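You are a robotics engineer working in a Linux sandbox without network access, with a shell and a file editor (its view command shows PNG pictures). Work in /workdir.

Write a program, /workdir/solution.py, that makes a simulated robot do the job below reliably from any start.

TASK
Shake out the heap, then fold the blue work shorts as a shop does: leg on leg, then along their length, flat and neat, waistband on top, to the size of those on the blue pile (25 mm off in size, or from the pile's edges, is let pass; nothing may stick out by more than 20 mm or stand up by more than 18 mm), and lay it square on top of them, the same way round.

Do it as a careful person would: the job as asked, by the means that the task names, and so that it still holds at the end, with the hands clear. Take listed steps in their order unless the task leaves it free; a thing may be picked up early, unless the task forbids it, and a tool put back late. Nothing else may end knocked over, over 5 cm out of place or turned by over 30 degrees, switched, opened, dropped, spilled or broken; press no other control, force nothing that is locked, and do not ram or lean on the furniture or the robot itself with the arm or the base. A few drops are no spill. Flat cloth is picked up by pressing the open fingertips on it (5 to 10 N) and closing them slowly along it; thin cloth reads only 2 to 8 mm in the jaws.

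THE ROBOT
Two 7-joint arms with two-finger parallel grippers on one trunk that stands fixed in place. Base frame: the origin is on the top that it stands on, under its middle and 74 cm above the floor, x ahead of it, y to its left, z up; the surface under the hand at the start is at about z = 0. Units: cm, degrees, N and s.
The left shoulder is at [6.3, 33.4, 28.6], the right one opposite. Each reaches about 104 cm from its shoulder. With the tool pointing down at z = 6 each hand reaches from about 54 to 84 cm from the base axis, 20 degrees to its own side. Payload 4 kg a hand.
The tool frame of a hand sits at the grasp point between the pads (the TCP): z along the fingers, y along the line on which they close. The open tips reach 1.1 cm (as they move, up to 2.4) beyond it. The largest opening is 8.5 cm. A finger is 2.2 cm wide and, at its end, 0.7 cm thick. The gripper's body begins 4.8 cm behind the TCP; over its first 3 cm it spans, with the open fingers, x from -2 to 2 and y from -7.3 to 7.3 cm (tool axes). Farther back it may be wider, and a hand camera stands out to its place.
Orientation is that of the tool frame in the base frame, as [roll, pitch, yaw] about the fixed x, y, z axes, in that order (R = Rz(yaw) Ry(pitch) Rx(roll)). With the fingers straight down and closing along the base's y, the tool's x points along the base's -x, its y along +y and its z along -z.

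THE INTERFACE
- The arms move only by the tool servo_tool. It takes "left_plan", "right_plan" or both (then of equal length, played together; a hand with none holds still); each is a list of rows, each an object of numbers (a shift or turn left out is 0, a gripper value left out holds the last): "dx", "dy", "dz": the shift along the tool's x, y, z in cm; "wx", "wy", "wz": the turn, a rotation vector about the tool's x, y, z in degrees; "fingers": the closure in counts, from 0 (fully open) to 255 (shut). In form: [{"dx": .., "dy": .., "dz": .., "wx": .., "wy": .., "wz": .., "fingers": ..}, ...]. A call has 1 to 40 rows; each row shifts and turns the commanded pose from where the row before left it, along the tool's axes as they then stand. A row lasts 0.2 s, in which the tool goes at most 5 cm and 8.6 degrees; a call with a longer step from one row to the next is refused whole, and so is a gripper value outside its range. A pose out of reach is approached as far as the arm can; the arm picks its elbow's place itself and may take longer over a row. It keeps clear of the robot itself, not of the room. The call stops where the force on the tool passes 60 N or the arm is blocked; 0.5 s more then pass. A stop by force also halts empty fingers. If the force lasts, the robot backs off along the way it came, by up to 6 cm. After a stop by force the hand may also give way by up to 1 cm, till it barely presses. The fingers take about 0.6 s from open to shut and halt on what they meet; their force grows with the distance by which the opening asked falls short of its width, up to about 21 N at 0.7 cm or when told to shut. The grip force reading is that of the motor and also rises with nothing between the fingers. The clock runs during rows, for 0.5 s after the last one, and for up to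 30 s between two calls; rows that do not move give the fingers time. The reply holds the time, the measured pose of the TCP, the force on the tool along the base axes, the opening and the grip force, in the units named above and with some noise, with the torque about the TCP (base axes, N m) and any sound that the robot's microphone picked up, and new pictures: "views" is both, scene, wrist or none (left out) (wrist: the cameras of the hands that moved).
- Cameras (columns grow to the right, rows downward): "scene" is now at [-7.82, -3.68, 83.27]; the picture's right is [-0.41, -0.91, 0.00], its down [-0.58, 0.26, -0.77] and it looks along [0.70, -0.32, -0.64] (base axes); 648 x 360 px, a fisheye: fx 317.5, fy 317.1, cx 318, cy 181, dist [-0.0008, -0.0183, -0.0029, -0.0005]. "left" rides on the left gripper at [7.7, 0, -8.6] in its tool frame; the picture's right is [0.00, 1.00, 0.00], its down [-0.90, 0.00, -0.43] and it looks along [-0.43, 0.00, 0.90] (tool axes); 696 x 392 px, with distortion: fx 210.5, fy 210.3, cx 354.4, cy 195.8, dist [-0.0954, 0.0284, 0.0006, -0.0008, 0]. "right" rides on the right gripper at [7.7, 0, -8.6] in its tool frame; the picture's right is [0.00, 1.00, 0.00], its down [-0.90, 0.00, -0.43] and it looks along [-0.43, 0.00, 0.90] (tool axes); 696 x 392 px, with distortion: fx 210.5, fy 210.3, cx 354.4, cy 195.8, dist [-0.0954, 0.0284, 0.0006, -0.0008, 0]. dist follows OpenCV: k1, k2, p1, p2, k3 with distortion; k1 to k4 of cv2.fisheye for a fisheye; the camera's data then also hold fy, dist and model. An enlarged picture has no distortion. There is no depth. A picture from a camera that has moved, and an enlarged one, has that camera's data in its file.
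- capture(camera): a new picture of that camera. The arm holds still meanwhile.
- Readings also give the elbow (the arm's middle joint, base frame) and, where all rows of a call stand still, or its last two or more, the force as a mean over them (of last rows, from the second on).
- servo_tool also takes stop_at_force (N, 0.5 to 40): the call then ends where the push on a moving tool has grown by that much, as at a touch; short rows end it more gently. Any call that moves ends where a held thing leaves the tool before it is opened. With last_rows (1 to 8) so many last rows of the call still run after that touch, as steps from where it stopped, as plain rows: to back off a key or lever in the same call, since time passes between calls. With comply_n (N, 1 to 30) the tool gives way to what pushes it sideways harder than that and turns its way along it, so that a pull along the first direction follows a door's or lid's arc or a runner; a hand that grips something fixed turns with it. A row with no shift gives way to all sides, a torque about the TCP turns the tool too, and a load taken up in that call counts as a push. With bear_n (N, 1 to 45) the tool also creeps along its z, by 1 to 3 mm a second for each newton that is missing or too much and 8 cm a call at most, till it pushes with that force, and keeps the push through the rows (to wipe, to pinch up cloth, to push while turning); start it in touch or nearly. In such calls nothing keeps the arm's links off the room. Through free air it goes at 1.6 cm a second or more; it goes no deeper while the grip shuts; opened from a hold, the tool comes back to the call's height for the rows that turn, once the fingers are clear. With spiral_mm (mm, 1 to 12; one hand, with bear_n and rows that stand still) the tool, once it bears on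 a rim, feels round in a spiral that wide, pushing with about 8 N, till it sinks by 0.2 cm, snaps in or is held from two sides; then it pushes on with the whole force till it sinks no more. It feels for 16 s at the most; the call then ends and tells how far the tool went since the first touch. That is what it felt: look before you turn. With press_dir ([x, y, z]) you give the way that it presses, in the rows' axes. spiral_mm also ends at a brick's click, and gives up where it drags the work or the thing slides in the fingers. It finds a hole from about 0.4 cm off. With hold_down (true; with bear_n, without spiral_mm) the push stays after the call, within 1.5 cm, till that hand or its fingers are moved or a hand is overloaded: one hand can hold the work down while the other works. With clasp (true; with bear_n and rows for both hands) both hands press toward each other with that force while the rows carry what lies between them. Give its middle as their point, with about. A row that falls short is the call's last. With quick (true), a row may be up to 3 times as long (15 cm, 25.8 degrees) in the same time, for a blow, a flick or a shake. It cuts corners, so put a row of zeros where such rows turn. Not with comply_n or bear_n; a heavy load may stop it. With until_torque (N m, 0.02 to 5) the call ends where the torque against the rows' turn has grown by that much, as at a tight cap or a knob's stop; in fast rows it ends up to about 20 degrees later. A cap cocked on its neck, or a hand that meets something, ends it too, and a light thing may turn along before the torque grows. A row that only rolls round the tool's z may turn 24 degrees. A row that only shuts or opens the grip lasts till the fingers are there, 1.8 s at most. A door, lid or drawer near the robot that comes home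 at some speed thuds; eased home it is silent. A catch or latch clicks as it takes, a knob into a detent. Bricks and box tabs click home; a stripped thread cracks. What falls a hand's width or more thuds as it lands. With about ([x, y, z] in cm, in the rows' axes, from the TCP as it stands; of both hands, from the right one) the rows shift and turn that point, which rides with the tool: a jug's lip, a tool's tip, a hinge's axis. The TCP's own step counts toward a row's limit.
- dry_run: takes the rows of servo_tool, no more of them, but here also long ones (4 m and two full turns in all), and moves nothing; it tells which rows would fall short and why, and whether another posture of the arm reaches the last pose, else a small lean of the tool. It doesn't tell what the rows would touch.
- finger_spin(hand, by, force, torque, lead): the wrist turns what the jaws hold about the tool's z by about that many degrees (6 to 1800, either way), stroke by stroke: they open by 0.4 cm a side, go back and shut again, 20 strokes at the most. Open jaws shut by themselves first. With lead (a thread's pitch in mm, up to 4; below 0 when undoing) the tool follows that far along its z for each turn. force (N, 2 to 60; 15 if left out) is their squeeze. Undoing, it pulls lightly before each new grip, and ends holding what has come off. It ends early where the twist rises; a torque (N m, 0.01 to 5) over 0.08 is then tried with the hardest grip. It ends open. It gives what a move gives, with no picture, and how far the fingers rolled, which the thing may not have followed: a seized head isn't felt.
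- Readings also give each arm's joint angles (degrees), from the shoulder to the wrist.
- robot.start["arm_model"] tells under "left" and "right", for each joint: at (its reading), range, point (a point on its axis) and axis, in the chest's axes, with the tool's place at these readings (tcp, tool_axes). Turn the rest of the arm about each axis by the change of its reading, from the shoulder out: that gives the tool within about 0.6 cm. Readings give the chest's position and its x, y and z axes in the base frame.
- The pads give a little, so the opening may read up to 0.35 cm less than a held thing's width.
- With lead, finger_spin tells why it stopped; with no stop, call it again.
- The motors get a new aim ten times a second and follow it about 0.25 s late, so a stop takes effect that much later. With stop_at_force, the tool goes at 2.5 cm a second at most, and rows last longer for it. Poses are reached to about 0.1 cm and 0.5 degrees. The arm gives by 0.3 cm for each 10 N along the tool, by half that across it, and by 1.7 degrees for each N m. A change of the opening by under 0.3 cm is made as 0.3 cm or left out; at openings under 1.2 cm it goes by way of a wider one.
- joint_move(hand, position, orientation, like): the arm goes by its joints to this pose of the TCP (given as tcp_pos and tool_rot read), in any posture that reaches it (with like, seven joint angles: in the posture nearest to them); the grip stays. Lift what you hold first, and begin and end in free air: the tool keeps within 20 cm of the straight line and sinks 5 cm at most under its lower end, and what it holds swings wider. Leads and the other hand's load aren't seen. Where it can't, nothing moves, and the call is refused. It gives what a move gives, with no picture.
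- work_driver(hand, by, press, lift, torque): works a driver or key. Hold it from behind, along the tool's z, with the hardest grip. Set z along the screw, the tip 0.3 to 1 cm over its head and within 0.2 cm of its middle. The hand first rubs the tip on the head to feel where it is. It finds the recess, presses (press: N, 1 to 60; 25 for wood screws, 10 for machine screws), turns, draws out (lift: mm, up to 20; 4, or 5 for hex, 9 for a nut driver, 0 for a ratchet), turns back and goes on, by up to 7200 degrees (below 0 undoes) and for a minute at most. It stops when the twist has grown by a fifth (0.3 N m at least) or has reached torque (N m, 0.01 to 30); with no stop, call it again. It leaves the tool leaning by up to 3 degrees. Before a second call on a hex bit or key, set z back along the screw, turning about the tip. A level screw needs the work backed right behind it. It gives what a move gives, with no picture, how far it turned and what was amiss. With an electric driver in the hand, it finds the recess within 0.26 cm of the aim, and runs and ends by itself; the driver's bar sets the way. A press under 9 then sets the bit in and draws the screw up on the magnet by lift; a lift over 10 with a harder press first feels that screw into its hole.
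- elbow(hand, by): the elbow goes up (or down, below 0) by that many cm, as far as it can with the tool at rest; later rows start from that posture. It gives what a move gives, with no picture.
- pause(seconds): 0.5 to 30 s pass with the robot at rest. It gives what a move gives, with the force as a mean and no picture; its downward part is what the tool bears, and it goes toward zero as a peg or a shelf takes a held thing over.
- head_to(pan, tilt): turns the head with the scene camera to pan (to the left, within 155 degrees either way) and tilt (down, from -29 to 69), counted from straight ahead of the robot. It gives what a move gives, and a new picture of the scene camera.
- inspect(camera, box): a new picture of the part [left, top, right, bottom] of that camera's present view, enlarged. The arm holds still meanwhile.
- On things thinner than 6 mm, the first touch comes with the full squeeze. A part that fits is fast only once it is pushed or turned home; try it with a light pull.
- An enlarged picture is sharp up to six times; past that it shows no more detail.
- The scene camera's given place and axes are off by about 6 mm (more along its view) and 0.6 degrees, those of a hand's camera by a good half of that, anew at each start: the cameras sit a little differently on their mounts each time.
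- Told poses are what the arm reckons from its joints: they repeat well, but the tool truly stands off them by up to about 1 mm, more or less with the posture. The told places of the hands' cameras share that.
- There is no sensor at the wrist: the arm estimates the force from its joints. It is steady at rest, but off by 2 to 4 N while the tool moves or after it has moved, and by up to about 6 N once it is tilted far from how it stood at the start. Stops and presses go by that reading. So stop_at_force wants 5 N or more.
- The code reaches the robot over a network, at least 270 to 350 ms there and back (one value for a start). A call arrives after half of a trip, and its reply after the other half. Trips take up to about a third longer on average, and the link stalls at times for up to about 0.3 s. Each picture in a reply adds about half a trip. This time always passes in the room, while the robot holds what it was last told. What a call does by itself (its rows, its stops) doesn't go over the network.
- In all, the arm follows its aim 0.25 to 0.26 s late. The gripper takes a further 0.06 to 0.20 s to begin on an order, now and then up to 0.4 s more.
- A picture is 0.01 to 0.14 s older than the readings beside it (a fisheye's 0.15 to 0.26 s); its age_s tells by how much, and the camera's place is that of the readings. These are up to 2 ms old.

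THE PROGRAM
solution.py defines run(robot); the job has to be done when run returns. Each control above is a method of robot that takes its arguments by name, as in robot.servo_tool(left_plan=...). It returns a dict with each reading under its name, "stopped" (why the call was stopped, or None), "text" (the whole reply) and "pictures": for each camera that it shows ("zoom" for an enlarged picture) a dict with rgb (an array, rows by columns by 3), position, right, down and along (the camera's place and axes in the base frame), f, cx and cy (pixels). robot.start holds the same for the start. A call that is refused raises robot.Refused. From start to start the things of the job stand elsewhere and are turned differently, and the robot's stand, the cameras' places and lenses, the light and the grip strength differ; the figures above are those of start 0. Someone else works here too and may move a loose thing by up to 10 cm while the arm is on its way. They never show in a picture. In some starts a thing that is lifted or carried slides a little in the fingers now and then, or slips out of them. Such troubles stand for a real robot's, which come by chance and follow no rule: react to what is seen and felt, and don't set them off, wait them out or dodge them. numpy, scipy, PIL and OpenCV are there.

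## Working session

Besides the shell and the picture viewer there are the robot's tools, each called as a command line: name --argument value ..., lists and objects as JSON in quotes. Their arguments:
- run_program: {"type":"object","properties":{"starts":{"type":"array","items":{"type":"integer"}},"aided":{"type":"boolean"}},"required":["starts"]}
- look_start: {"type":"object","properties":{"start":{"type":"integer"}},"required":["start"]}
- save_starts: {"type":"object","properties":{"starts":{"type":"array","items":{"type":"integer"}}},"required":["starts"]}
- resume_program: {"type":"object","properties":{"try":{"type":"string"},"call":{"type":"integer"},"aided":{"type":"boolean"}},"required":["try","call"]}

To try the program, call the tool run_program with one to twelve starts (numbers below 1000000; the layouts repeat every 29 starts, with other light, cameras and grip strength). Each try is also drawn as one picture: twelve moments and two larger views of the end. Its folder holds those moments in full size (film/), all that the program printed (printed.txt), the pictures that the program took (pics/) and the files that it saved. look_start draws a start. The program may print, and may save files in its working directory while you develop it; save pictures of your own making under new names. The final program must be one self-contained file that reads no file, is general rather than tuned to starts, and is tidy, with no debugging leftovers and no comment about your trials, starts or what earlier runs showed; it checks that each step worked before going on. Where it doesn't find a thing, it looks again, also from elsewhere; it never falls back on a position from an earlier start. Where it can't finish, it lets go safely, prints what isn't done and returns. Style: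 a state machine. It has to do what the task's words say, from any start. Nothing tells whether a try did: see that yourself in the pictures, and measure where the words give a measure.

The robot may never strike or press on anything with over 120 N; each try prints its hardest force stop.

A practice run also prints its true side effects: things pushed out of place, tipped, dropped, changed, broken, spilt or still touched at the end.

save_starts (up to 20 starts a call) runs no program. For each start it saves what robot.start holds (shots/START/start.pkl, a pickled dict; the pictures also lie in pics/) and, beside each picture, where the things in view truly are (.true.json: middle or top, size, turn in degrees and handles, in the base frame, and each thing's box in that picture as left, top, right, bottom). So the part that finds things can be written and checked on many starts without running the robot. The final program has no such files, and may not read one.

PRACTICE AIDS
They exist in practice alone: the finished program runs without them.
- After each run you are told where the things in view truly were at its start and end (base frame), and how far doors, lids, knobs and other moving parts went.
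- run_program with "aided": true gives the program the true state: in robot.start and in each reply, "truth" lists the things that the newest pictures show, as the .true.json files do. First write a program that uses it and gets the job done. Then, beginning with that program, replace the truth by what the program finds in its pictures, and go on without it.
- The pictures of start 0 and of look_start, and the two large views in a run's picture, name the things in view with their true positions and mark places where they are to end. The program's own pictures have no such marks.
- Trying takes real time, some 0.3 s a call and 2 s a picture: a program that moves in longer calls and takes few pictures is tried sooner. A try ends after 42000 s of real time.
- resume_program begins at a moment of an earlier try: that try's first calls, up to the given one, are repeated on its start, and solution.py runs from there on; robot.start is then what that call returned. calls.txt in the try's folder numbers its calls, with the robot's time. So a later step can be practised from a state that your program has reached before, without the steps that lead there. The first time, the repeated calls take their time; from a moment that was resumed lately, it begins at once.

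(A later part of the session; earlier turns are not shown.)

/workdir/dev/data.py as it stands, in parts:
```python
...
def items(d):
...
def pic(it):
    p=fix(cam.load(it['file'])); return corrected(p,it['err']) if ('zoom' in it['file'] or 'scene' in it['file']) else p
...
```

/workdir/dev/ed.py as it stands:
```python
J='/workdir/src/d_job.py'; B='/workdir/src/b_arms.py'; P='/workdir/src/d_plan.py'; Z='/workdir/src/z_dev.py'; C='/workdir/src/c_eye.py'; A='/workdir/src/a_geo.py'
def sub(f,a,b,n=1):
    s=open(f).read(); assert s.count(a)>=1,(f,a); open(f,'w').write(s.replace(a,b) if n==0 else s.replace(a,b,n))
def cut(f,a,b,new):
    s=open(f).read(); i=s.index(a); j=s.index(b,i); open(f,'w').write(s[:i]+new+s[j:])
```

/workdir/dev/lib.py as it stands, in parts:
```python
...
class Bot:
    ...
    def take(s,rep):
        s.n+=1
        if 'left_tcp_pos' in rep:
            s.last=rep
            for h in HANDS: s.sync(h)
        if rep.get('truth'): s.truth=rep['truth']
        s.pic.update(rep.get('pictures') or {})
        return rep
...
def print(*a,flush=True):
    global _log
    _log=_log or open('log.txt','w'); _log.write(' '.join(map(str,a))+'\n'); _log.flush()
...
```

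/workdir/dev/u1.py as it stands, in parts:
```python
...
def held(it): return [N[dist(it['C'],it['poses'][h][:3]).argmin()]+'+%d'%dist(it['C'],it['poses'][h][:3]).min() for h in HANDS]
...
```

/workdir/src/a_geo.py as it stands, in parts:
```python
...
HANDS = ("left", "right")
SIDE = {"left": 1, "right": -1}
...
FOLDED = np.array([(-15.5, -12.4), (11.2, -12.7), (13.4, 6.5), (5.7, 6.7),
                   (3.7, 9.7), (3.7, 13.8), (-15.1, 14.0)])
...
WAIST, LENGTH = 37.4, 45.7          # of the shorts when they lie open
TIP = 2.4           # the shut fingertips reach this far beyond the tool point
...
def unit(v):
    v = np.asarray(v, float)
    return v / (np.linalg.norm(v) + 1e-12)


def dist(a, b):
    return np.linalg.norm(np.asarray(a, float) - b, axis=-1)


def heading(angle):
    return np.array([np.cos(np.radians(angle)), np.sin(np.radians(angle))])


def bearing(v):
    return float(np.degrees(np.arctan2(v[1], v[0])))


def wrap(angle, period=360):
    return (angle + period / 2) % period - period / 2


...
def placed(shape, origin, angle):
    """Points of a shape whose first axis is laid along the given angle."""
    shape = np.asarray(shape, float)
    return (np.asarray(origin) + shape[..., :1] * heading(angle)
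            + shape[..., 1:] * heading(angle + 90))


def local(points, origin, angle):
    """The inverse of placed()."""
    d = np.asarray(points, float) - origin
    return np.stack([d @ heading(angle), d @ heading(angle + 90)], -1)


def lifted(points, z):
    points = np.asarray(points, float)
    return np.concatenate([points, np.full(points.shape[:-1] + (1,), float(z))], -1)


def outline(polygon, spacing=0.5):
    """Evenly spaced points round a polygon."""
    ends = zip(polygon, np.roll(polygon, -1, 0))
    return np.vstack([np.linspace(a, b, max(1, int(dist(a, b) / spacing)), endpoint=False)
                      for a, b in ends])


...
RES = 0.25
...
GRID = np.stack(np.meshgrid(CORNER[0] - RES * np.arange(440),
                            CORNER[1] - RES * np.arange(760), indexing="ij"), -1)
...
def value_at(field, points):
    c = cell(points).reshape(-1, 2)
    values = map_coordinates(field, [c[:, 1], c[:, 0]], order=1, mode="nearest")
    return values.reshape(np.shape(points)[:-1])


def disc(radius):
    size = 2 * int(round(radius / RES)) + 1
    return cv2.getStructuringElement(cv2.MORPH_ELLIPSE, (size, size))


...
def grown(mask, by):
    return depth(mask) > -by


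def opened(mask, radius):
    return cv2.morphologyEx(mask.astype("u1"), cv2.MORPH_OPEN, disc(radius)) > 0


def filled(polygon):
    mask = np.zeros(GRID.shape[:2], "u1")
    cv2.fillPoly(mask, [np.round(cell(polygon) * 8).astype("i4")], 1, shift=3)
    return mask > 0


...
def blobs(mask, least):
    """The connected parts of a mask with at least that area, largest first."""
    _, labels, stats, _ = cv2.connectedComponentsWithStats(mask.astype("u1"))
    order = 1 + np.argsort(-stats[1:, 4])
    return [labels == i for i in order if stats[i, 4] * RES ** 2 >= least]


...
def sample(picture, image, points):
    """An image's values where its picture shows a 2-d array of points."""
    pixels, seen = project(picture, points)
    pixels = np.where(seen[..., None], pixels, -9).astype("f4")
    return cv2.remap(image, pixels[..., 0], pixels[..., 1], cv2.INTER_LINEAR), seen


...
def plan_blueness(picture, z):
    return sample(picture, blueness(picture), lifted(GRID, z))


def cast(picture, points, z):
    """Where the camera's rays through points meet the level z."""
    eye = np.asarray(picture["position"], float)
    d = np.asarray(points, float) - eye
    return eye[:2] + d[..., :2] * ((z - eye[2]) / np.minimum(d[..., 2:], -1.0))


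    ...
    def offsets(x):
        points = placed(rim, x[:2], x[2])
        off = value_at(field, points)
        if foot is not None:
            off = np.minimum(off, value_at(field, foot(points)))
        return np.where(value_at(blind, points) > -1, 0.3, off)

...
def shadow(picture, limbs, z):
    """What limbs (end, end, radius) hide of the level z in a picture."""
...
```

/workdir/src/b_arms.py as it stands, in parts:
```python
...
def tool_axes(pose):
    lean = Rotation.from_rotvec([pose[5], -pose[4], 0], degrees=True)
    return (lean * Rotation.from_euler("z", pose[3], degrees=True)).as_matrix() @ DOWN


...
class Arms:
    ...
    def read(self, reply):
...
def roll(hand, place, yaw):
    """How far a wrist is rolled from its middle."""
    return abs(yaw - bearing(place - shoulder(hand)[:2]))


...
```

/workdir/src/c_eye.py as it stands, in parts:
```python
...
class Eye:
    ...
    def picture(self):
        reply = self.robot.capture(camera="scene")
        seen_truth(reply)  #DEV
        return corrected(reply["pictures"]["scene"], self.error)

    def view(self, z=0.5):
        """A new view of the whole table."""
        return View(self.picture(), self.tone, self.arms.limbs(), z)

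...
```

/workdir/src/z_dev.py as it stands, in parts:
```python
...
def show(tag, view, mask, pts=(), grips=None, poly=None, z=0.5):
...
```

View /workdir/dev/m1.png

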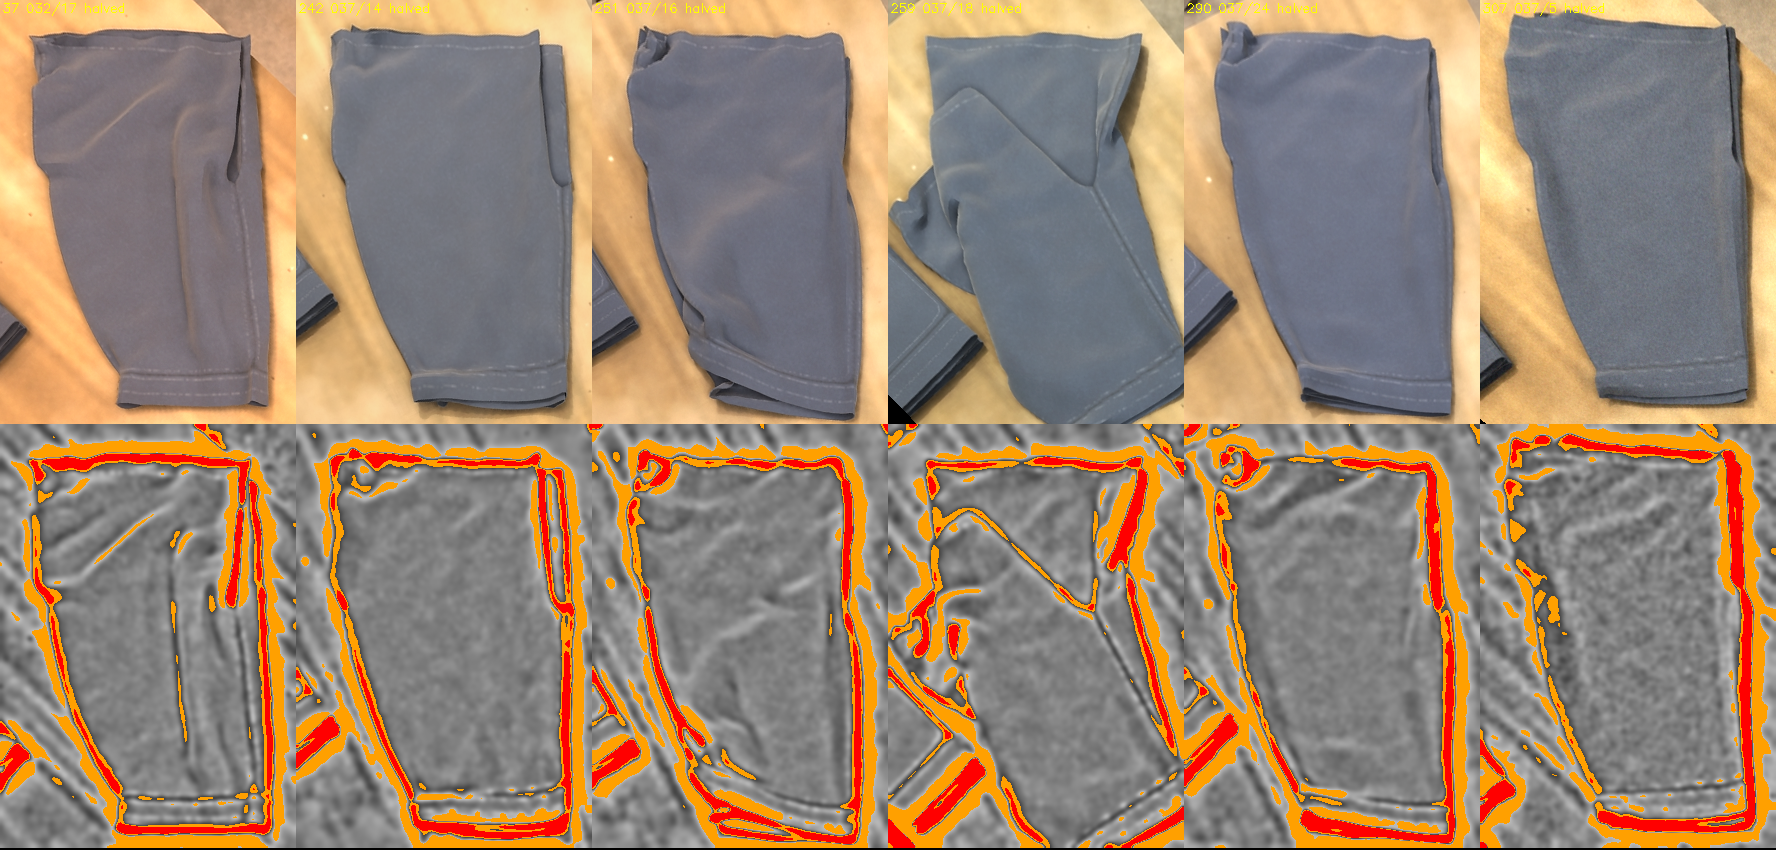

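View /workdir/dev/m.png

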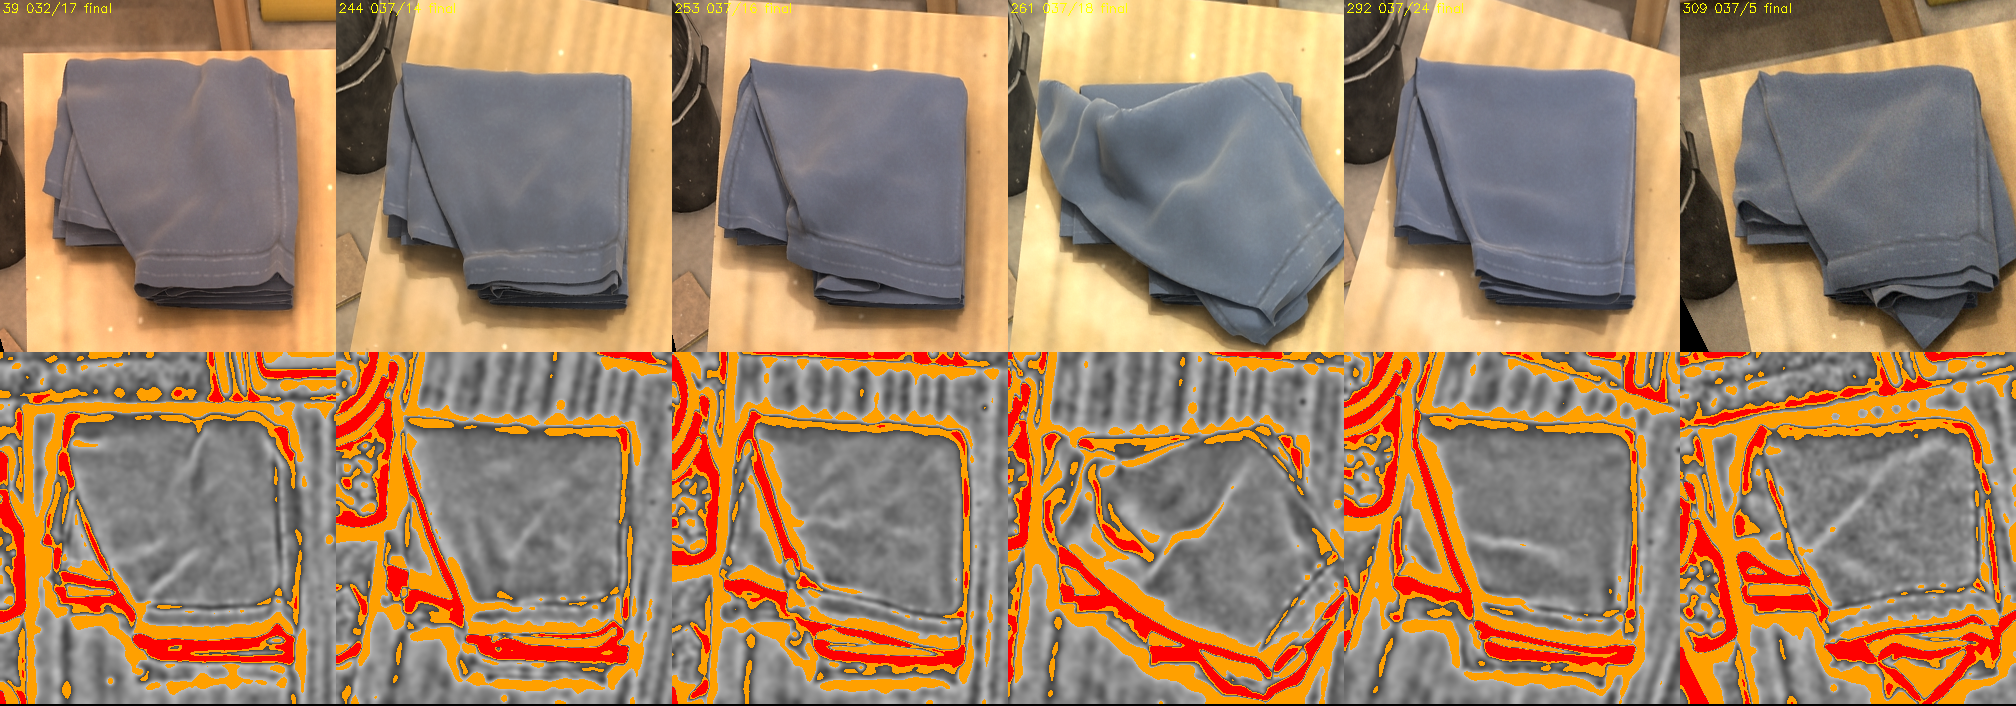

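```bash
cd /workdir; cp -r src src_037; cat > dev/new_eye.py <<'E'
class View:
    """One picture seen from above: where it shows cloth, and what it can't show."""

    def __init__(self, picture, tone, z, grippers, links=()):
        self.picture, self.z = picture, z
        self.light = np.log(picture["rgb"].astype("f4").mean(-1) + 10)
        blue, seen = plan_blueness(picture, z)
        post = (GRID[..., 0] < 12) & (abs(GRID[..., 1]) < 40)
        self.covered = ~seen | post | shadow(picture, grippers, z)
        self.hidden = self.covered | shadow(picture, links, z)
        sure = (blue > tone - 0.04) & (blue < tone + 0.1) & ~self.hidden
        light = self.light_at(GRID)
        dark = light < np.median(light[sure]) + 0.35 if sure.any() else sure
        blue = opened((blue > tone - 0.075) & (blue < tone + 0.1) & ~self.covered & (dark | ~self.hidden), 0.5) * blue + 0 * blue
        self.cloth = None

    def light_at(self, points):
        return sample(self.picture, self.light, lifted(points, self.z))[0]
E
cat > dev/u6.py <<'E'
exec(open('/workdir/dev/u1.py').read().split("if __name__=='__main__':\n  ims")[0])
from scipy.ndimage import gaussian_filter1d, median_filter
exec(open('/workdir/src/b_arms.py').read())
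def log(*a): pass
exec(open('/workdir/dev/eye2.py').read())
def limbs_of(it):
    rods=[]
    for h in HANDS:
        P=it['poses'][h]; ax=tool_axes(P); tcp=P[:3]-TIP*ax[:,2]; palm=tcp-9*ax[:,2]
        rods+=[(tcp-18*ax[:,2],palm,5.5),(palm,palm+7*ax[:,0],4),(palm,tcp,3)]
    return rods
def pile_of(it):
    sh=placed(FOLDED,*it['pile']); return grown(filled(sh)|filled(cast({'position':[-8,0,82]},lifted(sh,3.2),0)),1.5)
if __name__=='__main__':
  for k,it in enumerate(D):
    if it['tag'] not in ('pair','apex','open'): continue
    p=pic(it); v=View(p,it['tone'],0.5,limbs_of(it)); m=binary_fill_holes(blobs(opened(v.cloth,0.75),25)[0])
    ax=bearing(it['poses']['left'][:2]-it['poses']['right'][:2])-90 if it['tag']!='open' else bearing(it['C'][:2,:2].mean(0)-it['C'][2:,:2].mean(0))
    b=Band(v,m,pile_of(it)|(grown(v.covered,2)),ax)
    s='%3d %-12s %-5s %-16s len %4.1f'%(k,it['run'],it['tag'],' '.join(held(it)) if it['tag']!='open' else '',b.length)
    if b.length>8:
        e=[dist(it['C'][2:,:2],b.corners[h]).min() for h in HANDS]
        s+=' ang %3.0f width %.1f sharp %s gaps %s err %s %s'%(wrap(b.angle-ax),b.width,np.round(list(b.cover.values()),2),np.round(b.gaps,1),np.round(e,1),'GOOD' if max(e)<2 else '')+(' whole' if b.whole else '')
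    print(s)
E
cat > dev/eye2.py <<'E'
class View:
    """One picture seen from above: where it shows cloth, and what it can't show."""

    def __init__(self, picture, tone, z, grippers, links=()):
        self.picture, self.z = picture, z
        self.light = np.log(picture["rgb"].astype("f4").mean(-1) + 10)
        blue, seen = plan_blueness(picture, z)
        post = (GRID[..., 0] < 12) & (abs(GRID[..., 1]) < 40)
        self.covered = ~seen | post | shadow(picture, grippers, z)
        self.hidden = self.covered | shadow(picture, links, z)
        bluish = (blue > tone - 0.075) & (blue < tone + 0.1) & ~self.covered
        light, sure = self.light_at(GRID), bluish & ~self.hidden
        dark = light < (np.median(light[sure]) + 0.35 if sure.any() else 0)
        bluish = opened(sure | bluish & dark, 0.5)
        self.cloth = grown(opened(bluish & (blue > tone - 0.04), 0.5), 1.0) & bluish

    def light_at(self, points):
        return sample(self.picture, self.light, lifted(points, self.z))[0]

    def seam(self, line, normals, offsets):
        """How plainly a thin dark seam runs beside a line, for each of its points and each offset."""
        step, rim = offsets[1] - offsets[0], 14
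        wider = offsets[0] + step * np.arange(-rim, len(offsets) + rim)
        strip = self.light_at(line[:, None] + wider[:, None] * normals[:, None])
        along, across = np.meshgrid(RES * np.arange(-10, 11), step * np.arange(-rim, rim + 1), indexing="ij")
        best = 0
        for slope in np.arange(-0.16, 0.17, 0.08):
            x = (across - slope * along) / 0.15
            kernel = (x * x - 1) * np.exp(-x * x / 2 - along ** 2 / 3.4)
            kernel -= kernel.mean(1, keepdims=True)
            best = np.maximum(best, cv2.filter2D(strip, -1, 2 * kernel / abs(kernel).sum()))
        return best[:, rim:-rim]


def border(mask):
    """Evenly spaced points round a mask, and the inward normals there."""
    rings = cv2.findContours(mask.astype("u1"), cv2.RETR_EXTERNAL, cv2.CHAIN_APPROX_NONE)[0]
    columns, rows = max(rings, key=len)[::4, 0].T
    points = gaussian_filter1d(outline(GRID[rows, columns], RES), 6, axis=0, mode="wrap")
    along = np.roll(points, -1, 0) - np.roll(points, 1, 0)
    return points, along[:, ::-1] * [-1, 1] / (np.linalg.norm(along, axis=1, keepdims=True) + 1e-9)


def sharpness(mask, radius):
    """The share of a disc round each place that the mask covers."""
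    kernel = disc(radius).astype("f4")
    return cv2.filter2D(mask.astype("f4"), -1, kernel / kernel.sum())


class Band:
    """The longest straight piece of waistband, known by its seam, along the border of some cloth.

    The cloth runs on from it roughly along the given angle.
    """

    def __init__(self, view, mask, ignored, angle):
        rim, normals = border(mask)
        plain = median_filter(view.seam(rim, normals, np.arange(3.2, 6.1, 0.08)).max(1), 9, mode="wrap")
        marked = (plain > 0.035) & (value_at(ignored.astype("f4"), rim) < 0.5)
        best = np.zeros(len(rim), bool)
        for way in heading(angle + np.arange(-40, 41, 5)).T:
            facing = marked & (normals @ way > 0.88)
            for u in np.unique(np.round(rim[facing] @ way)):
                best = max(best, facing & (abs(rim @ way - u) < 2), key=np.sum)
        spacing = dist(rim, np.roll(rim, 1, 0))
        self.length, self.whole = float(spacing[best].sum()), False
        if self.length < 8:
            return
        middle, angle = rim[best].mean(0), bearing(normals[best].mean(0))
        points, seen = local(GRID[mask], middle, angle), local(rim[best], middle, angle)[:, 1]
        points = points[(abs(points[:, 0]) < 7) & (points[:, 1] > seen.min() - 8) & (points[:, 1] < seen.max() + 8)]
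        self.corners = {hand: placed(points[(SIDE[hand] * points[:, 1] - points[:, 0]).argmax()], middle, angle)
                        for hand in HANDS}
        cover = sharpness(mask, 3)
        self.cover = {hand: float(value_at(cover, corner)) for hand, corner in self.corners.items()}
        self.gaps = [dist(rim[best], corner).min() for corner in self.corners.values()]
        self.middle = (self.corners["left"] + self.corners["right"]) / 2
        self.width = dist(*self.corners.values())
        self.angle = bearing(self.corners["left"] - self.corners["right"]) - 90
        self.whole = self.length > 20 and WAIST - 2.5 < self.width < WAIST + 2.5
E
rm dev/new_eye.py; python3 dev/u6.py
```

```text
  3 032_start0   apex  H0+6 H1+2        len 23.8 ang  -6 width 34.8 sharp [0.34 0.33] gaps [1.  1.9] err [0.1 0.4] GOOD
  4 032_start0   apex  H0+6 H1+2        len 25.1 ang  -6 width 35.2 sharp [0.32 0.32] gaps [1.  1.9] err [0.2 0.3] GOOD whole
  5 032_start0   apex  H0+6 H1+2        len 23.7 ang  -6 width 34.8 sharp [0.36 0.33] gaps [1.6 1.2] err [0.3 0.3] GOOD
  6 032_start0   apex  H0+6 H1+2        len 24.7 ang  -6 width 35.0 sharp [0.33 0.34] gaps [1.2 2. ] err [0.2 0.4] GOOD whole
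  7 032_start0   apex  H0+6 H1+2        len 26.2 ang  -6 width 35.0 sharp [0.35 0.33] gaps [1.8 1.5] err [0.2 0.4] GOOD whole
 12 032_start11  apex  H0+4 H1+2        len 15.5 ang  15 width 37.4 sharp [0.34 0.35] gaps [0.8 6.9] err [2.5 0.4] 
 13 032_start11  apex  H0+4 H1+2        len 19.8 ang   6 width 43.1 sharp [0.42 0.37] gaps [7.5 5. ] err [9.4 0.4] 
 14 032_start11  apex  H0+4 H1+2        len  8.9 ang  25 width 23.2 sharp [0.52 0.48] gaps [7.8 8.2] err [16.1  8.2] 
 15 032_start11  apex  H0+4 H1+2        len 13.3 ang  20 width 27.7 sharp [0.54 0.49] gaps [8.  8.3] err [14.7  7.9] 
 16 032_start11  apex  H0+4 H1+2        len 10.6 ang  21 width 25.7 sharp [0.55 0.48] gaps [8.  8.7] err [17.   8.2] 
 27 032_start15  apex  H1+1 W1+1        len 21.7 ang  -9 width 51.6 sharp [1.   0.44] gaps [11.7  5.8] err [38.7 13.3] 
 28 032_start15  pair  H1+1 H0+2        len 34.0 ang   5 width 36.1 sharp [0.31 0.33] gaps [1.6 1.1] err [0.5 0.6] GOOD whole
 29 032_start15  open                   len 30.2 ang   2 width 33.1 sharp [0.34 0.32] gaps [1.7 1.8] err [0.5 0.3] GOOD
 30 032_start15  open                   len 29.3 ang  -1 width 32.2 sharp [0.34 0.33] gaps [1.7 1.8] err [0.7 0.3] GOOD
 35 032_start17  pair  H0+2 H1+2        len 31.7 ang  -3 width 35.4 sharp [0.33 0.3 ] gaps [1.3 1.2] err [0.7 0.3] GOOD whole
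 36 032_start17  open                   len 32.6 ang -11 width 42.0 sharp [0.4 0.3] gaps [10.2  1.2] err [10.4  0.9] 
 43 032_start2   apex  H0+6 W0+2        len 15.7 ang -31 width 40.0 sharp [0.91 0.42] gaps [12.1  4.9] err [30.2 18.4] 
 44 032_start2   apex  H0+6 H1+3        len 20.9 ang  -9 width 22.6 sharp [0.43 0.32] gaps [0.6 2. ] err [14.3  0.9] 
 45 032_start2   apex  H0+6 W0+5        len  8.4 ang  65 width 18.2 sharp [0.52 0.41] gaps [8.3 2. ] err [ 5.  15.3] 
 46 032_start2   apex  H0+6 H1+1        len 13.9 ang   0 width 23.0 sharp [0.38 0.41] gaps [1.1 1.4] err [12.2 14. ] 
 57 032_start25  apex  H1+2 W1+1        len 29.0 ang -29 width 55.7 sharp [0.5  0.34] gaps [7.8 6.4] err [45.8 11.7] 
 64 032_start3   pair  H0+1 H1+2        len 33.4 ang  -5 width 36.2 sharp [0.36 0.31] gaps [1.9 1.9] err [0.8 0.3] GOOD whole
 65 032_start3   open                   len 31.8 ang  -5 width 41.2 sharp [0.52 0.3 ] gaps [9.6 1.4] err [7.7 0.8] 
 71 032_start4   pair  H0+3 H1+1        len 34.2 ang  -2 width 36.2 sharp [0.35 0.34] gaps [1.2 1.3] err [0.5 0.1] GOOD whole
 72 032_start4   open                   len 31.9 ang  -0 width 34.4 sharp [0.26 0.29] gaps [1.2 1.6] err [0.4 0.7] GOOD
 73 032_start4   open                   len 32.0 ang -15 width 41.1 sharp [0.43 0.28] gaps [9.  1.4] err [7.6 0.4] 
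 83 032_start7   pair  H1+5 W1+3        len  4.8
 84 032_start7   open                   len  3.5
 90 035_start10  apex  H0+6 H1+3        len 24.1 ang -19 width 33.0 sharp [1.   0.32] gaps [10.7  0.9] err [13.7  0.6] 
 93 035_start10  pair  H1+2 H0+1        len 32.4 ang   1 width 42.9 sharp [1.   0.32] gaps [11.1  1.2] err [9.4 0.1] 
105 035_start11  apex  H0+2 W0+3        len  9.9 ang  33 width 42.6 sharp [0.54 0.31] gaps [8.1 2.1] err [16.1 13. ] 
106 035_start11  pair  H0+2 H1+1        len 33.8 ang -15 width 35.6 sharp [0.36 0.3 ] gaps [1.4 1.2] err [0.6 0.3] GOOD whole
115 035_start15  apex  H1+3 W1+7        len  5.8
116 035_start15  pair  H1+3 H0+2        len 34.6 ang  -1 width 36.4 sharp [0.3  0.36] gaps [1.3 1. ] err [0.3 0.4] GOOD whole
124 035_start16  pair  H0+3 H1+5        len 35.1 ang  -5 width 43.8 sharp [0.33 0.32] gaps [8.9 1.3] err [8.2 0.7] 
135 035_start17  apex  W1+2 H1+2        len 18.2 ang -24 width 26.6 sharp [0.34 0.35] gaps [0.7 0.8] err [6.8 0.4] 
140 035_start2   pair  H0+3 H1+3        len  5.6
153 035_start21  apex  W1+3 H1+2        len 16.5 ang  10 width 34.7 sharp [0.36 0.53] gaps [9.6 8. ] err [10.9 26. ] 
154 035_start21  apex  W1+3 H1+2        len 21.6 ang  13 width 42.4 sharp [0.33 0.56] gaps [10.3  8. ] err [10.5 33.9] 
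155 035_start21  apex  W0+3 H1+2        len  4.2
156 035_start21  apex  H0+10 H1+2       len 14.4 ang   3 width 22.4 sharp [0.41 0.53] gaps [0.7 8. ] err [ 1.7 14.5] 
160 035_start27  apex  H0+0 H1+2        len  0.8
161 035_start27  apex  H0+0 H1+2        len  0.5
163 035_start27  apex  H0+1 H1+2        len  1.8
164 035_start27  apex  H0+1 H1+2        len  0.2
169 035_start28  apex  H1+3 W1+5        len 13.5 ang  64 width 23.4 sharp [0.87 0.24] gaps [10.3  1.8] err [ 9.5 17. ] 
170 035_start28  pair  H1+3 H0+3        len 35.0 ang   2 width 36.9 sharp [0.31 0.33] gaps [1.2 1.1] err [0.5 0.5] GOOD whole
176 035_start3   apex  H0+3 H1+1        len  2.8
177 035_start3   apex  H0+3 H1+1        len  3.5
178 035_start3   apex  W1+10 H1+2       len  6.9
179 035_start3   apex  H0+4 H1+1        len 16.4 ang  19 width 18.9 sharp [0.34 0.47] gaps [0.8 2.3] err [ 0.7 16.9] 
181 035_start3   pair  H0+4 H1+1        len 33.1 ang  14 width 34.7 sharp [0.31 0.34] gaps [1.3 0.9] err [0.3 0.4] GOOD
193 035_start5   pair  H1+7 H0+1        len 35.6 ang  -2 width 37.4 sharp [0.3  0.33] gaps [0.9 1.4] err [0.5 0.2] GOOD whole
205 035_start8   apex  H1+3 W1+1        len 13.1 ang   4 width 23.3 sharp [0.52 0.45] gaps [8.3 3.3] err [ 7.8 12.7] 
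206 035_start8   apex  H1+3 H0+8        len 19.3 ang  50 width 31.7 sharp [0.43 0.53] gaps [0.6 8.8] err [ 1.9 30.3] 
207 035_start8   apex  H1+3 W1+3        len  8.6 ang  23 width 33.8 sharp [0.42 0.48] gaps [1.5 2.8] err [ 5.2 12.8] 
208 035_start8   apex  H1+4 W1+3        len 13.8 ang -20 width 45.9 sharp [0.33 0.52] gaps [1.5 8. ] err [33.6 11.3] 
213 037_start0   apex  H0+2 H1+4        len 33.1 ang   1 width 36.9 sharp [0.31 0.32] gaps [0.9 1.2] err [0.6 0.6] GOOD whole
214 037_start0   apex  H0+3 H1+4        len 32.4 ang   2 width 36.9 sharp [0.31 0.32] gaps [1.1 1.4] err [0.6 0.5] GOOD whole
216 037_start0   apex  H0+2 H1+4        len 30.7 ang   0 width 36.7 sharp [0.34 0.31] gaps [0.7 1.6] err [0.8 0.6] GOOD whole
217 037_start0   apex  H0+3 H1+4        len 30.8 ang  -0 width 36.5 sharp [0.34 0.32] gaps [0.7 1.3] err [0.8 0.5] GOOD whole
222 037_start1   apex  H1+2 H0+4        len 33.2 ang  10 width 35.6 sharp [0.39 0.33] gaps [1.4 1.6] err [1.3 0.5] GOOD whole
225 037_start1   apex  H1+1 H0+2        len 30.5 ang  -2 width 39.1 sharp [0.34 0.49] gaps [0.9 9.4] err [1.7 3.3]  whole
229 037_start13  pair  H1+1 H0+3        len 32.3 ang   8 width 34.7 sharp [0.39 0.32] gaps [1.  1.9] err [3.3 0.7] 
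230 037_start13  open                   len 20.0 ang  -8 width 28.2 sharp [0.53 0.38] gaps [8.  0.9] err [8.  0.8] 
231 037_start13  open                   len  1.2
236 037_start14  apex  H0+2 H1+1        len  8.2 ang -26 width 17.9 sharp [0.71 0.32] gaps [10.8  0.9] err [10.2  0.3] 
237 037_start14  apex  H0+2 H1+0        len  9.7 ang -21 width 19.0 sharp [0.86 0.32] gaps [10.7  0.8] err [9.8 0.1] 
238 037_start14  apex  W0+3 H1+1        len  3.1
239 037_start14  apex  W0+3 H0+2        len  2.4
240 037_start14  pair  H1+0 H0+2        len 34.5 ang   3 width 35.9 sharp [0.29 0.31] gaps [1.  0.9] err [1.1 0.4] GOOD whole
241 037_start14  open                   len 27.6 ang   2 width 37.4 sharp [0.32 0.32] gaps [2.6 5. ] err [0.7 0.8] GOOD whole
248 037_start16  apex  H0+3 W0+2        len  2.0
249 037_start16  pair  H0+2 H1+1        len 35.1 ang  -9 width 36.4 sharp [0.32 0.32] gaps [0.9 1. ] err [0.4 0.7] GOOD whole
250 037_start16  open                   len 33.8 ang   3 width 36.6 sharp [0.33 0.34] gaps [1.3 2.1] err [0.7 1. ] GOOD whole
257 037_start18  pair  H1+3 H0+3        len 34.7 ang  -9 width 36.0 sharp [0.32 0.37] gaps [1.4 0.6] err [0.3 1.3] GOOD whole
258 037_start18  open                   len 30.9 ang  -2 width 36.9 sharp [0.32 0.39] gaps [2.4 2.1] err [0.4 1.3] GOOD whole
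266 037_start19  apex  H1+2 H0+1        len 35.9 ang -42 width 44.9 sharp [0.41 0.34] gaps [9.8 1.1] err [9.8 0.2] 
267 037_start19  apex  W1+3 H0+1        len  3.4
268 037_start19  apex  H1+8 H0+1        len 34.5 ang -12 width 36.2 sharp [0.32 0.3 ] gaps [0.9 1.2] err [0.6 0.8] GOOD whole
273 037_start2   apex  H0+0 H1+2        len  9.6 ang  37 width 36.0 sharp [0.33 0.39] gaps [1.  0.8] err [0.6 2.7] 
274 037_start2   apex  H0+0 W1+3        len 13.2 ang   8 width 29.6 sharp [0.44 0.47] gaps [5.8 5.4] err [30.5  5.2] 
275 037_start2   pair  H0+0 H1+0        len  0.0
279 037_start23  apex  W1+3 H1+7        len 10.3 ang  45 width 23.8 sharp [0.35 0.34] gaps [5.8 8. ] err [11.5 32. ] 
280 037_start23  apex  W1+3 W0+14       len  8.4 ang -19 width 24.5 sharp [1.   0.49] gaps [10.3  7.8] err [10.3  9.3] 
281 037_start23  apex  W1+4 W0+14       len  5.4
283 037_start23  apex  W1+2 H1+17       len 16.9 ang -36 width 26.1 sharp [0.54 0.31] gaps [10.9  0.8] err [10.3  0.4] 
287 037_start24  apex  H0+3 W0+3        len  0.0
288 037_start24  pair  H0+3 H1+2        len 34.9 ang -11 width 36.0 sharp [0.33 0.29] gaps [0.7 1. ] err [0.8 0.6] GOOD whole
289 037_start24  open                   len 30.9 ang   0 width 37.1 sharp [0.35 0.35] gaps [1.1 4.3] err [0.8 1.2] GOOD whole
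296 037_start4   apex  H0+3 H1+3        len 14.6 ang  48 width 23.0 sharp [0.36 0.47] gaps [1.4 8.7] err [ 0.7 16.8] 
297 037_start4   apex  H0+3 W1+2        len  6.0
303 037_start5   apex  H1+3 H0+1        len 28.7 ang  -7 width 30.3 sharp [0.43 0.42] gaps [1.1 1.2] err [2.9 5.7] 
304 037_start5   apex  H1+3 W1+3        len 15.3 ang -28 width 30.6 sharp [1.   0.52] gaps [10.2  9.9] err [34.  11.1] 
305 037_start5   pair  H1+3 H0+2        len 33.9 ang  -5 width 35.5 sharp [0.32 0.37] gaps [1. 1.] err [0.5 0.3] GOOD whole
306 037_start5   open                   len 31.3 ang -12 width 44.4 sharp [0.57 0.3 ] gaps [9.  5.4] err [8.2 0.8] 
```

```bash
cd /workdir; python3 - <<'E'
exec(open('/workdir/dev/ed.py').read())
cut('/workdir/dev/eye2.py','        middle, angle = rim[best].mean(0)','        self.middle = (self','''        self.corners, self.cover = {}, {}
        cover, points = sharpness(mask, 2.5), GRID[mask]
        way = unit(normals[best].mean(0))
        for hand in HANDS:
            out = SIDE[hand] * heading(bearing(way) + 90)
            end = np.where(best, rim @ out, -np.inf).argmax()
            near = np.take(rim, end + np.arange(-24, 25), axis=0, mode="wrap")
            near = points[dist(points, near[value_at(cover, near - 0.5 * way).argmin()]) < 2.5]
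            self.corners[hand] = near[(near @ (out - way)).argmax()]
            self.cover[hand] = float(value_at(cover, self.corners[hand]))
        self.gaps = [dist(rim[best], corner).min() for corner in self.corners.values()]
''')
sub('/workdir/dev/eye2.py','near - 0.5 * way','near')
sub('/workdir/dev/u6.py',"    b=Band(v,m,pile_of(it)|(grown(v.covered,2)),ax)","    ig=pile_of(it)|grown(v.covered,2)\n    if it['tag']!='open': ig|=local(GRID,(it['poses']['left'][:2]+it['poses']['right'][:2])/2,ax)[...,0]>-10\n    b=Band(v,m,ig,ax)")
sub('/workdir/dev/u6.py',"    print(s)","    if b.length>8: print(s)")
E
python3 dev/u6.py
```

```text
  3 032_start0   apex  H0+6 H1+2        len 23.8 ang  -6 width 34.8 sharp [0.35 0.34] gaps [1.  1.9] err [0.1 0.4] GOOD
  4 032_start0   apex  H0+6 H1+2        len 25.1 ang  -6 width 35.2 sharp [0.33 0.34] gaps [1.  1.9] err [0.2 0.3] GOOD whole
  5 032_start0   apex  H0+6 H1+2        len 23.7 ang  -6 width 34.8 sharp [0.37 0.35] gaps [1.6 1.2] err [0.3 0.3] GOOD
  6 032_start0   apex  H0+6 H1+2        len 24.7 ang  -8 width 31.6 sharp [0.33 0.54] gaps [1.2 0.1] err [0.2 3.6] 
  7 032_start0   apex  H0+6 H1+2        len 26.2 ang  -6 width 35.0 sharp [0.36 0.35] gaps [1.8 1.5] err [0.2 0.4] GOOD whole
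 12 032_start11  apex  H0+4 H1+2        len 15.5 ang  15 width 37.4 sharp [0.35 0.35] gaps [0.8 6.9] err [2.5 0.4] 
 13 032_start11  apex  H0+4 H1+2        len 19.8 ang  13 width 37.5 sharp [0.36 0.36] gaps [0.8 5. ] err [2.4 0.4] 
 14 032_start11  apex  H0+4 H1+2        len  8.4 ang  23 width 12.6 sharp [0.46 0.53] gaps [0.8 4.2] err [9.1 3.7] 
 15 032_start11  apex  H0+4 H1+2        len 13.3 ang  16 width 10.5 sharp [0.54 0.35] gaps [0.  0.9] err [10.6  0.5] 
 16 032_start11  apex  H0+4 H1+2        len 10.6 ang  20 width 24.6 sharp [0.55 0.51] gaps [8.  7.4] err [17.   6.9] 
 27 032_start15  apex  H1+1 W1+1        len 16.1 ang -16 width 19.3 sharp [0.3  0.55] gaps [1.1 0.1] err [10.3 10. ] 
 28 032_start15  pair  H1+1 H0+2        len 34.0 ang   5 width 36.1 sharp [0.33 0.35] gaps [1.6 1.1] err [0.6 0.6] GOOD whole
 29 032_start15  open                   len 30.2 ang   2 width 33.1 sharp [0.35 0.32] gaps [1.7 1.8] err [0.5 0.3] GOOD
 30 032_start15  open                   len 29.3 ang  -1 width 32.2 sharp [0.35 0.35] gaps [1.7 1.8] err [0.7 0.3] GOOD
 35 032_start17  pair  H0+2 H1+2        len 31.7 ang  -3 width 35.4 sharp [0.34 0.31] gaps [1.3 1.2] err [0.7 0.3] GOOD whole
 36 032_start17  open                   len 32.6 ang  -1 width 34.1 sharp [0.32 0.3 ] gaps [0.9 1.2] err [0.4 0.9] GOOD
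 43 032_start2   apex  H0+6 W0+2        len 14.6 ang -41 width 16.3 sharp [0.36 0.58] gaps [1.1 0.2] err [12.7 14.3] 
 44 032_start2   apex  H0+6 H1+3        len 20.9 ang -15 width 24.2 sharp [0.52 0.33] gaps [3.2 2. ] err [11.5  0.9] 
 46 032_start2   apex  H0+6 H1+1        len 13.9 ang   0 width 23.0 sharp [0.4  0.42] gaps [1.1 1.4] err [12.2 14. ] 
 57 032_start25  apex  H1+2 W1+1        len  8.6 ang -18 width 19.7 sharp [0.33 0.34] gaps [5.9 6.4] err [12.8 11.7] 
 64 032_start3   pair  H0+1 H1+2        len 33.4 ang  -5 width 36.2 sharp [0.37 0.32] gaps [1.9 1.9] err [0.8 0.3] GOOD whole
 65 032_start3   open                   len 31.8 ang   3 width 33.6 sharp [0.39 0.3 ] gaps [0.8 1.4] err [1.4 0.8] GOOD
 71 032_start4   pair  H0+3 H1+1        len 34.2 ang  -2 width 36.2 sharp [0.35 0.35] gaps [1.2 1.3] err [0.5 0.1] GOOD whole
 72 032_start4   open                   len 31.9 ang  -0 width 34.4 sharp [0.28 0.31] gaps [1.2 1.6] err [0.4 0.7] GOOD
 73 032_start4   open                   len 32.0 ang  -9 width 34.6 sharp [0.28 0.3 ] gaps [1.4 1.4] err [0.5 0.4] GOOD
 90 035_start10  apex  H0+6 H1+3        len 14.2 ang -10 width 11.5 sharp [0.5  0.59] gaps [0.1 3.6] err [10.8  3.8] 
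 93 035_start10  pair  H1+2 H0+1        len 32.4 ang  -6 width 35.5 sharp [0.3  0.59] gaps [1.3 2.2] err [0.7 2.1]  whole
106 035_start11  pair  H0+2 H1+1        len 33.8 ang -15 width 35.6 sharp [0.37 0.31] gaps [1.4 1.2] err [0.6 0.3] GOOD whole
116 035_start15  pair  H1+3 H0+2        len 34.6 ang  -1 width 36.4 sharp [0.3  0.38] gaps [1.3 1. ] err [0.3 0.4] GOOD whole
124 035_start16  pair  H0+3 H1+5        len 35.1 ang   1 width 37.0 sharp [0.32 0.34] gaps [1.1 1.3] err [0.6 0.7] GOOD whole
135 035_start17  apex  W1+2 H1+2        len 11.5 ang -19 width 18.7 sharp [0.48 0.57] gaps [6.5 2.5] err [13.6  3.1] 
156 035_start21  apex  H0+10 H1+2       len 14.4 ang  14 width 6.2 sharp [0.52 0.56] gaps [0.1 0.1] err [ 6.3 12.2] 
169 035_start28  apex  H1+3 W1+5        len  8.8 ang  43 width 13.6 sharp [0.38 0.43] gaps [3.3 2.3] err [11.   9.4] 
170 035_start28  pair  H1+3 H0+3        len 35.0 ang   2 width 36.9 sharp [0.32 0.34] gaps [1.2 1.1] err [0.5 0.5] GOOD whole
179 035_start3   apex  H0+4 H1+1        len 16.4 ang  19 width 18.9 sharp [0.34 0.48] gaps [0.8 2.3] err [ 0.7 16.9] 
181 035_start3   pair  H0+4 H1+1        len 33.1 ang  14 width 30.6 sharp [0.31 0.55] gaps [1.3 0.1] err [0.3 4.5] 
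193 035_start5   pair  H1+7 H0+1        len 35.6 ang  -2 width 37.4 sharp [0.31 0.35] gaps [0.9 1.4] err [0.5 0.2] GOOD whole
205 035_start8   apex  H1+3 W1+1        len 13.1 ang   8 width 8.2 sharp [0.46 0.53] gaps [0.2 0.1] err [12. 16.] 
206 035_start8   apex  H1+3 H0+8        len 14.5 ang  29 width 21.4 sharp [0.57 0.46] gaps [0.1 7.9] err [ 4.9 17.7] 
213 037_start0   apex  H0+2 H1+4        len 33.1 ang   1 width 36.9 sharp [0.32 0.34] gaps [0.9 1.2] err [0.6 0.6] GOOD whole
214 037_start0   apex  H0+3 H1+4        len 32.4 ang   2 width 36.9 sharp [0.32 0.33] gaps [1.1 1.4] err [0.6 0.5] GOOD whole
216 037_start0   apex  H0+2 H1+4        len 30.7 ang   0 width 36.7 sharp [0.36 0.33] gaps [0.7 1.6] err [0.8 0.6] GOOD whole
217 037_start0   apex  H0+3 H1+4        len 30.8 ang  -0 width 36.5 sharp [0.35 0.33] gaps [0.7 1.3] err [0.8 0.5] GOOD whole
222 037_start1   apex  H1+2 H0+4        len 33.2 ang  12 width 32.4 sharp [0.52 0.35] gaps [0.  1.6] err [4.2 0.5] 
225 037_start1   apex  H1+1 H0+2        len 30.5 ang  -3 width 37.0 sharp [0.36 0.56] gaps [0.9 7.1] err [1.7 1.5] GOOD whole
229 037_start13  pair  H1+1 H0+3        len 32.3 ang   8 width 34.7 sharp [0.39 0.34] gaps [1.  1.9] err [3.3 0.7] 
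230 037_start13  open                   len 20.0 ang  -1 width 23.5 sharp [0.56 0.52] gaps [2.2 3. ] err [13.3  2.5] 
236 037_start14  apex  H0+2 H1+1        len  8.2 ang -56 width 9.4 sharp [0.76 0.34] gaps [1.  0.9] err [9.7 0.3] 
237 037_start14  apex  H0+2 H1+0        len  9.5 ang -32 width 14.6 sharp [0.84 0.34] gaps [5.7 0.8] err [12.1  0.1] 
240 037_start14  pair  H1+0 H0+2        len 34.5 ang   3 width 35.9 sharp [0.3  0.32] gaps [1.  0.9] err [1.1 0.4] GOOD whole
241 037_start14  open                   len 27.6 ang   2 width 37.4 sharp [0.34 0.32] gaps [2.6 5. ] err [0.7 0.8] GOOD whole
249 037_start16  pair  H0+2 H1+1        len 35.1 ang  -9 width 36.4 sharp [0.32 0.34] gaps [0.9 1. ] err [0.4 0.7] GOOD whole
250 037_start16  open                   len 33.8 ang   3 width 36.6 sharp [0.34 0.35] gaps [1.3 2.1] err [0.7 1. ] GOOD whole
257 037_start18  pair  H1+3 H0+3        len 34.7 ang -10 width 34.2 sharp [0.32 0.51] gaps [1.4 0.1] err [0.3 1.3] GOOD
258 037_start18  open                   len 30.9 ang  -3 width 35.4 sharp [0.33 0.52] gaps [2.4 0.5] err [0.4 1.9] GOOD whole
266 037_start19  apex  H1+2 H0+1        len 28.0 ang -34 width 35.4 sharp [0.52 0.35] gaps [6.9 0.9] err [1.8 0.3] GOOD whole
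268 037_start19  apex  H1+8 H0+1        len 34.5 ang -12 width 36.2 sharp [0.34 0.31] gaps [0.9 1.2] err [0.6 0.8] GOOD whole
274 037_start2   apex  H0+0 W1+3        len 13.2 ang  10 width 19.9 sharp [0.58 0.5 ] gaps [0.2 1. ] err [25.7  8.1] 
283 037_start23  apex  W1+2 H1+17       len 16.9 ang -56 width 22.2 sharp [0.71 0.32] gaps [5.1 0.8] err [5.1 0.4] 
288 037_start24  pair  H0+3 H1+2        len 34.9 ang -11 width 36.0 sharp [0.33 0.31] gaps [0.7 1. ] err [0.8 0.6] GOOD whole
289 037_start24  open                   len 30.9 ang   0 width 37.1 sharp [0.36 0.35] gaps [1.1 4.3] err [0.8 1.2] GOOD whole
296 037_start4   apex  H0+3 H1+3        len 14.6 ang  37 width 16.8 sharp [0.37 0.5 ] gaps [1.4 1.4] err [ 0.7 17.5] 
303 037_start5   apex  H1+3 H0+1        len 28.7 ang  -4 width 31.9 sharp [0.44 0.51] gaps [1.1 3.3] err [2.9 3.8] 
304 037_start5   apex  H1+3 W1+3        len  9.2 ang -44 width 20.9 sharp [0.74 0.57] gaps [7.4 6.3] err [25.6 11.3] 
305 037_start5   pair  H1+3 H0+2        len 33.9 ang  -5 width 35.5 sharp [0.34 0.39] gaps [1. 1.] err [0.5 0.3] GOOD whole
306 037_start5   open                   len 31.3 ang  -7 width 37.5 sharp [0.37 0.3 ] gaps [1.3 5.4] err [1.  0.8] GOOD whole
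```

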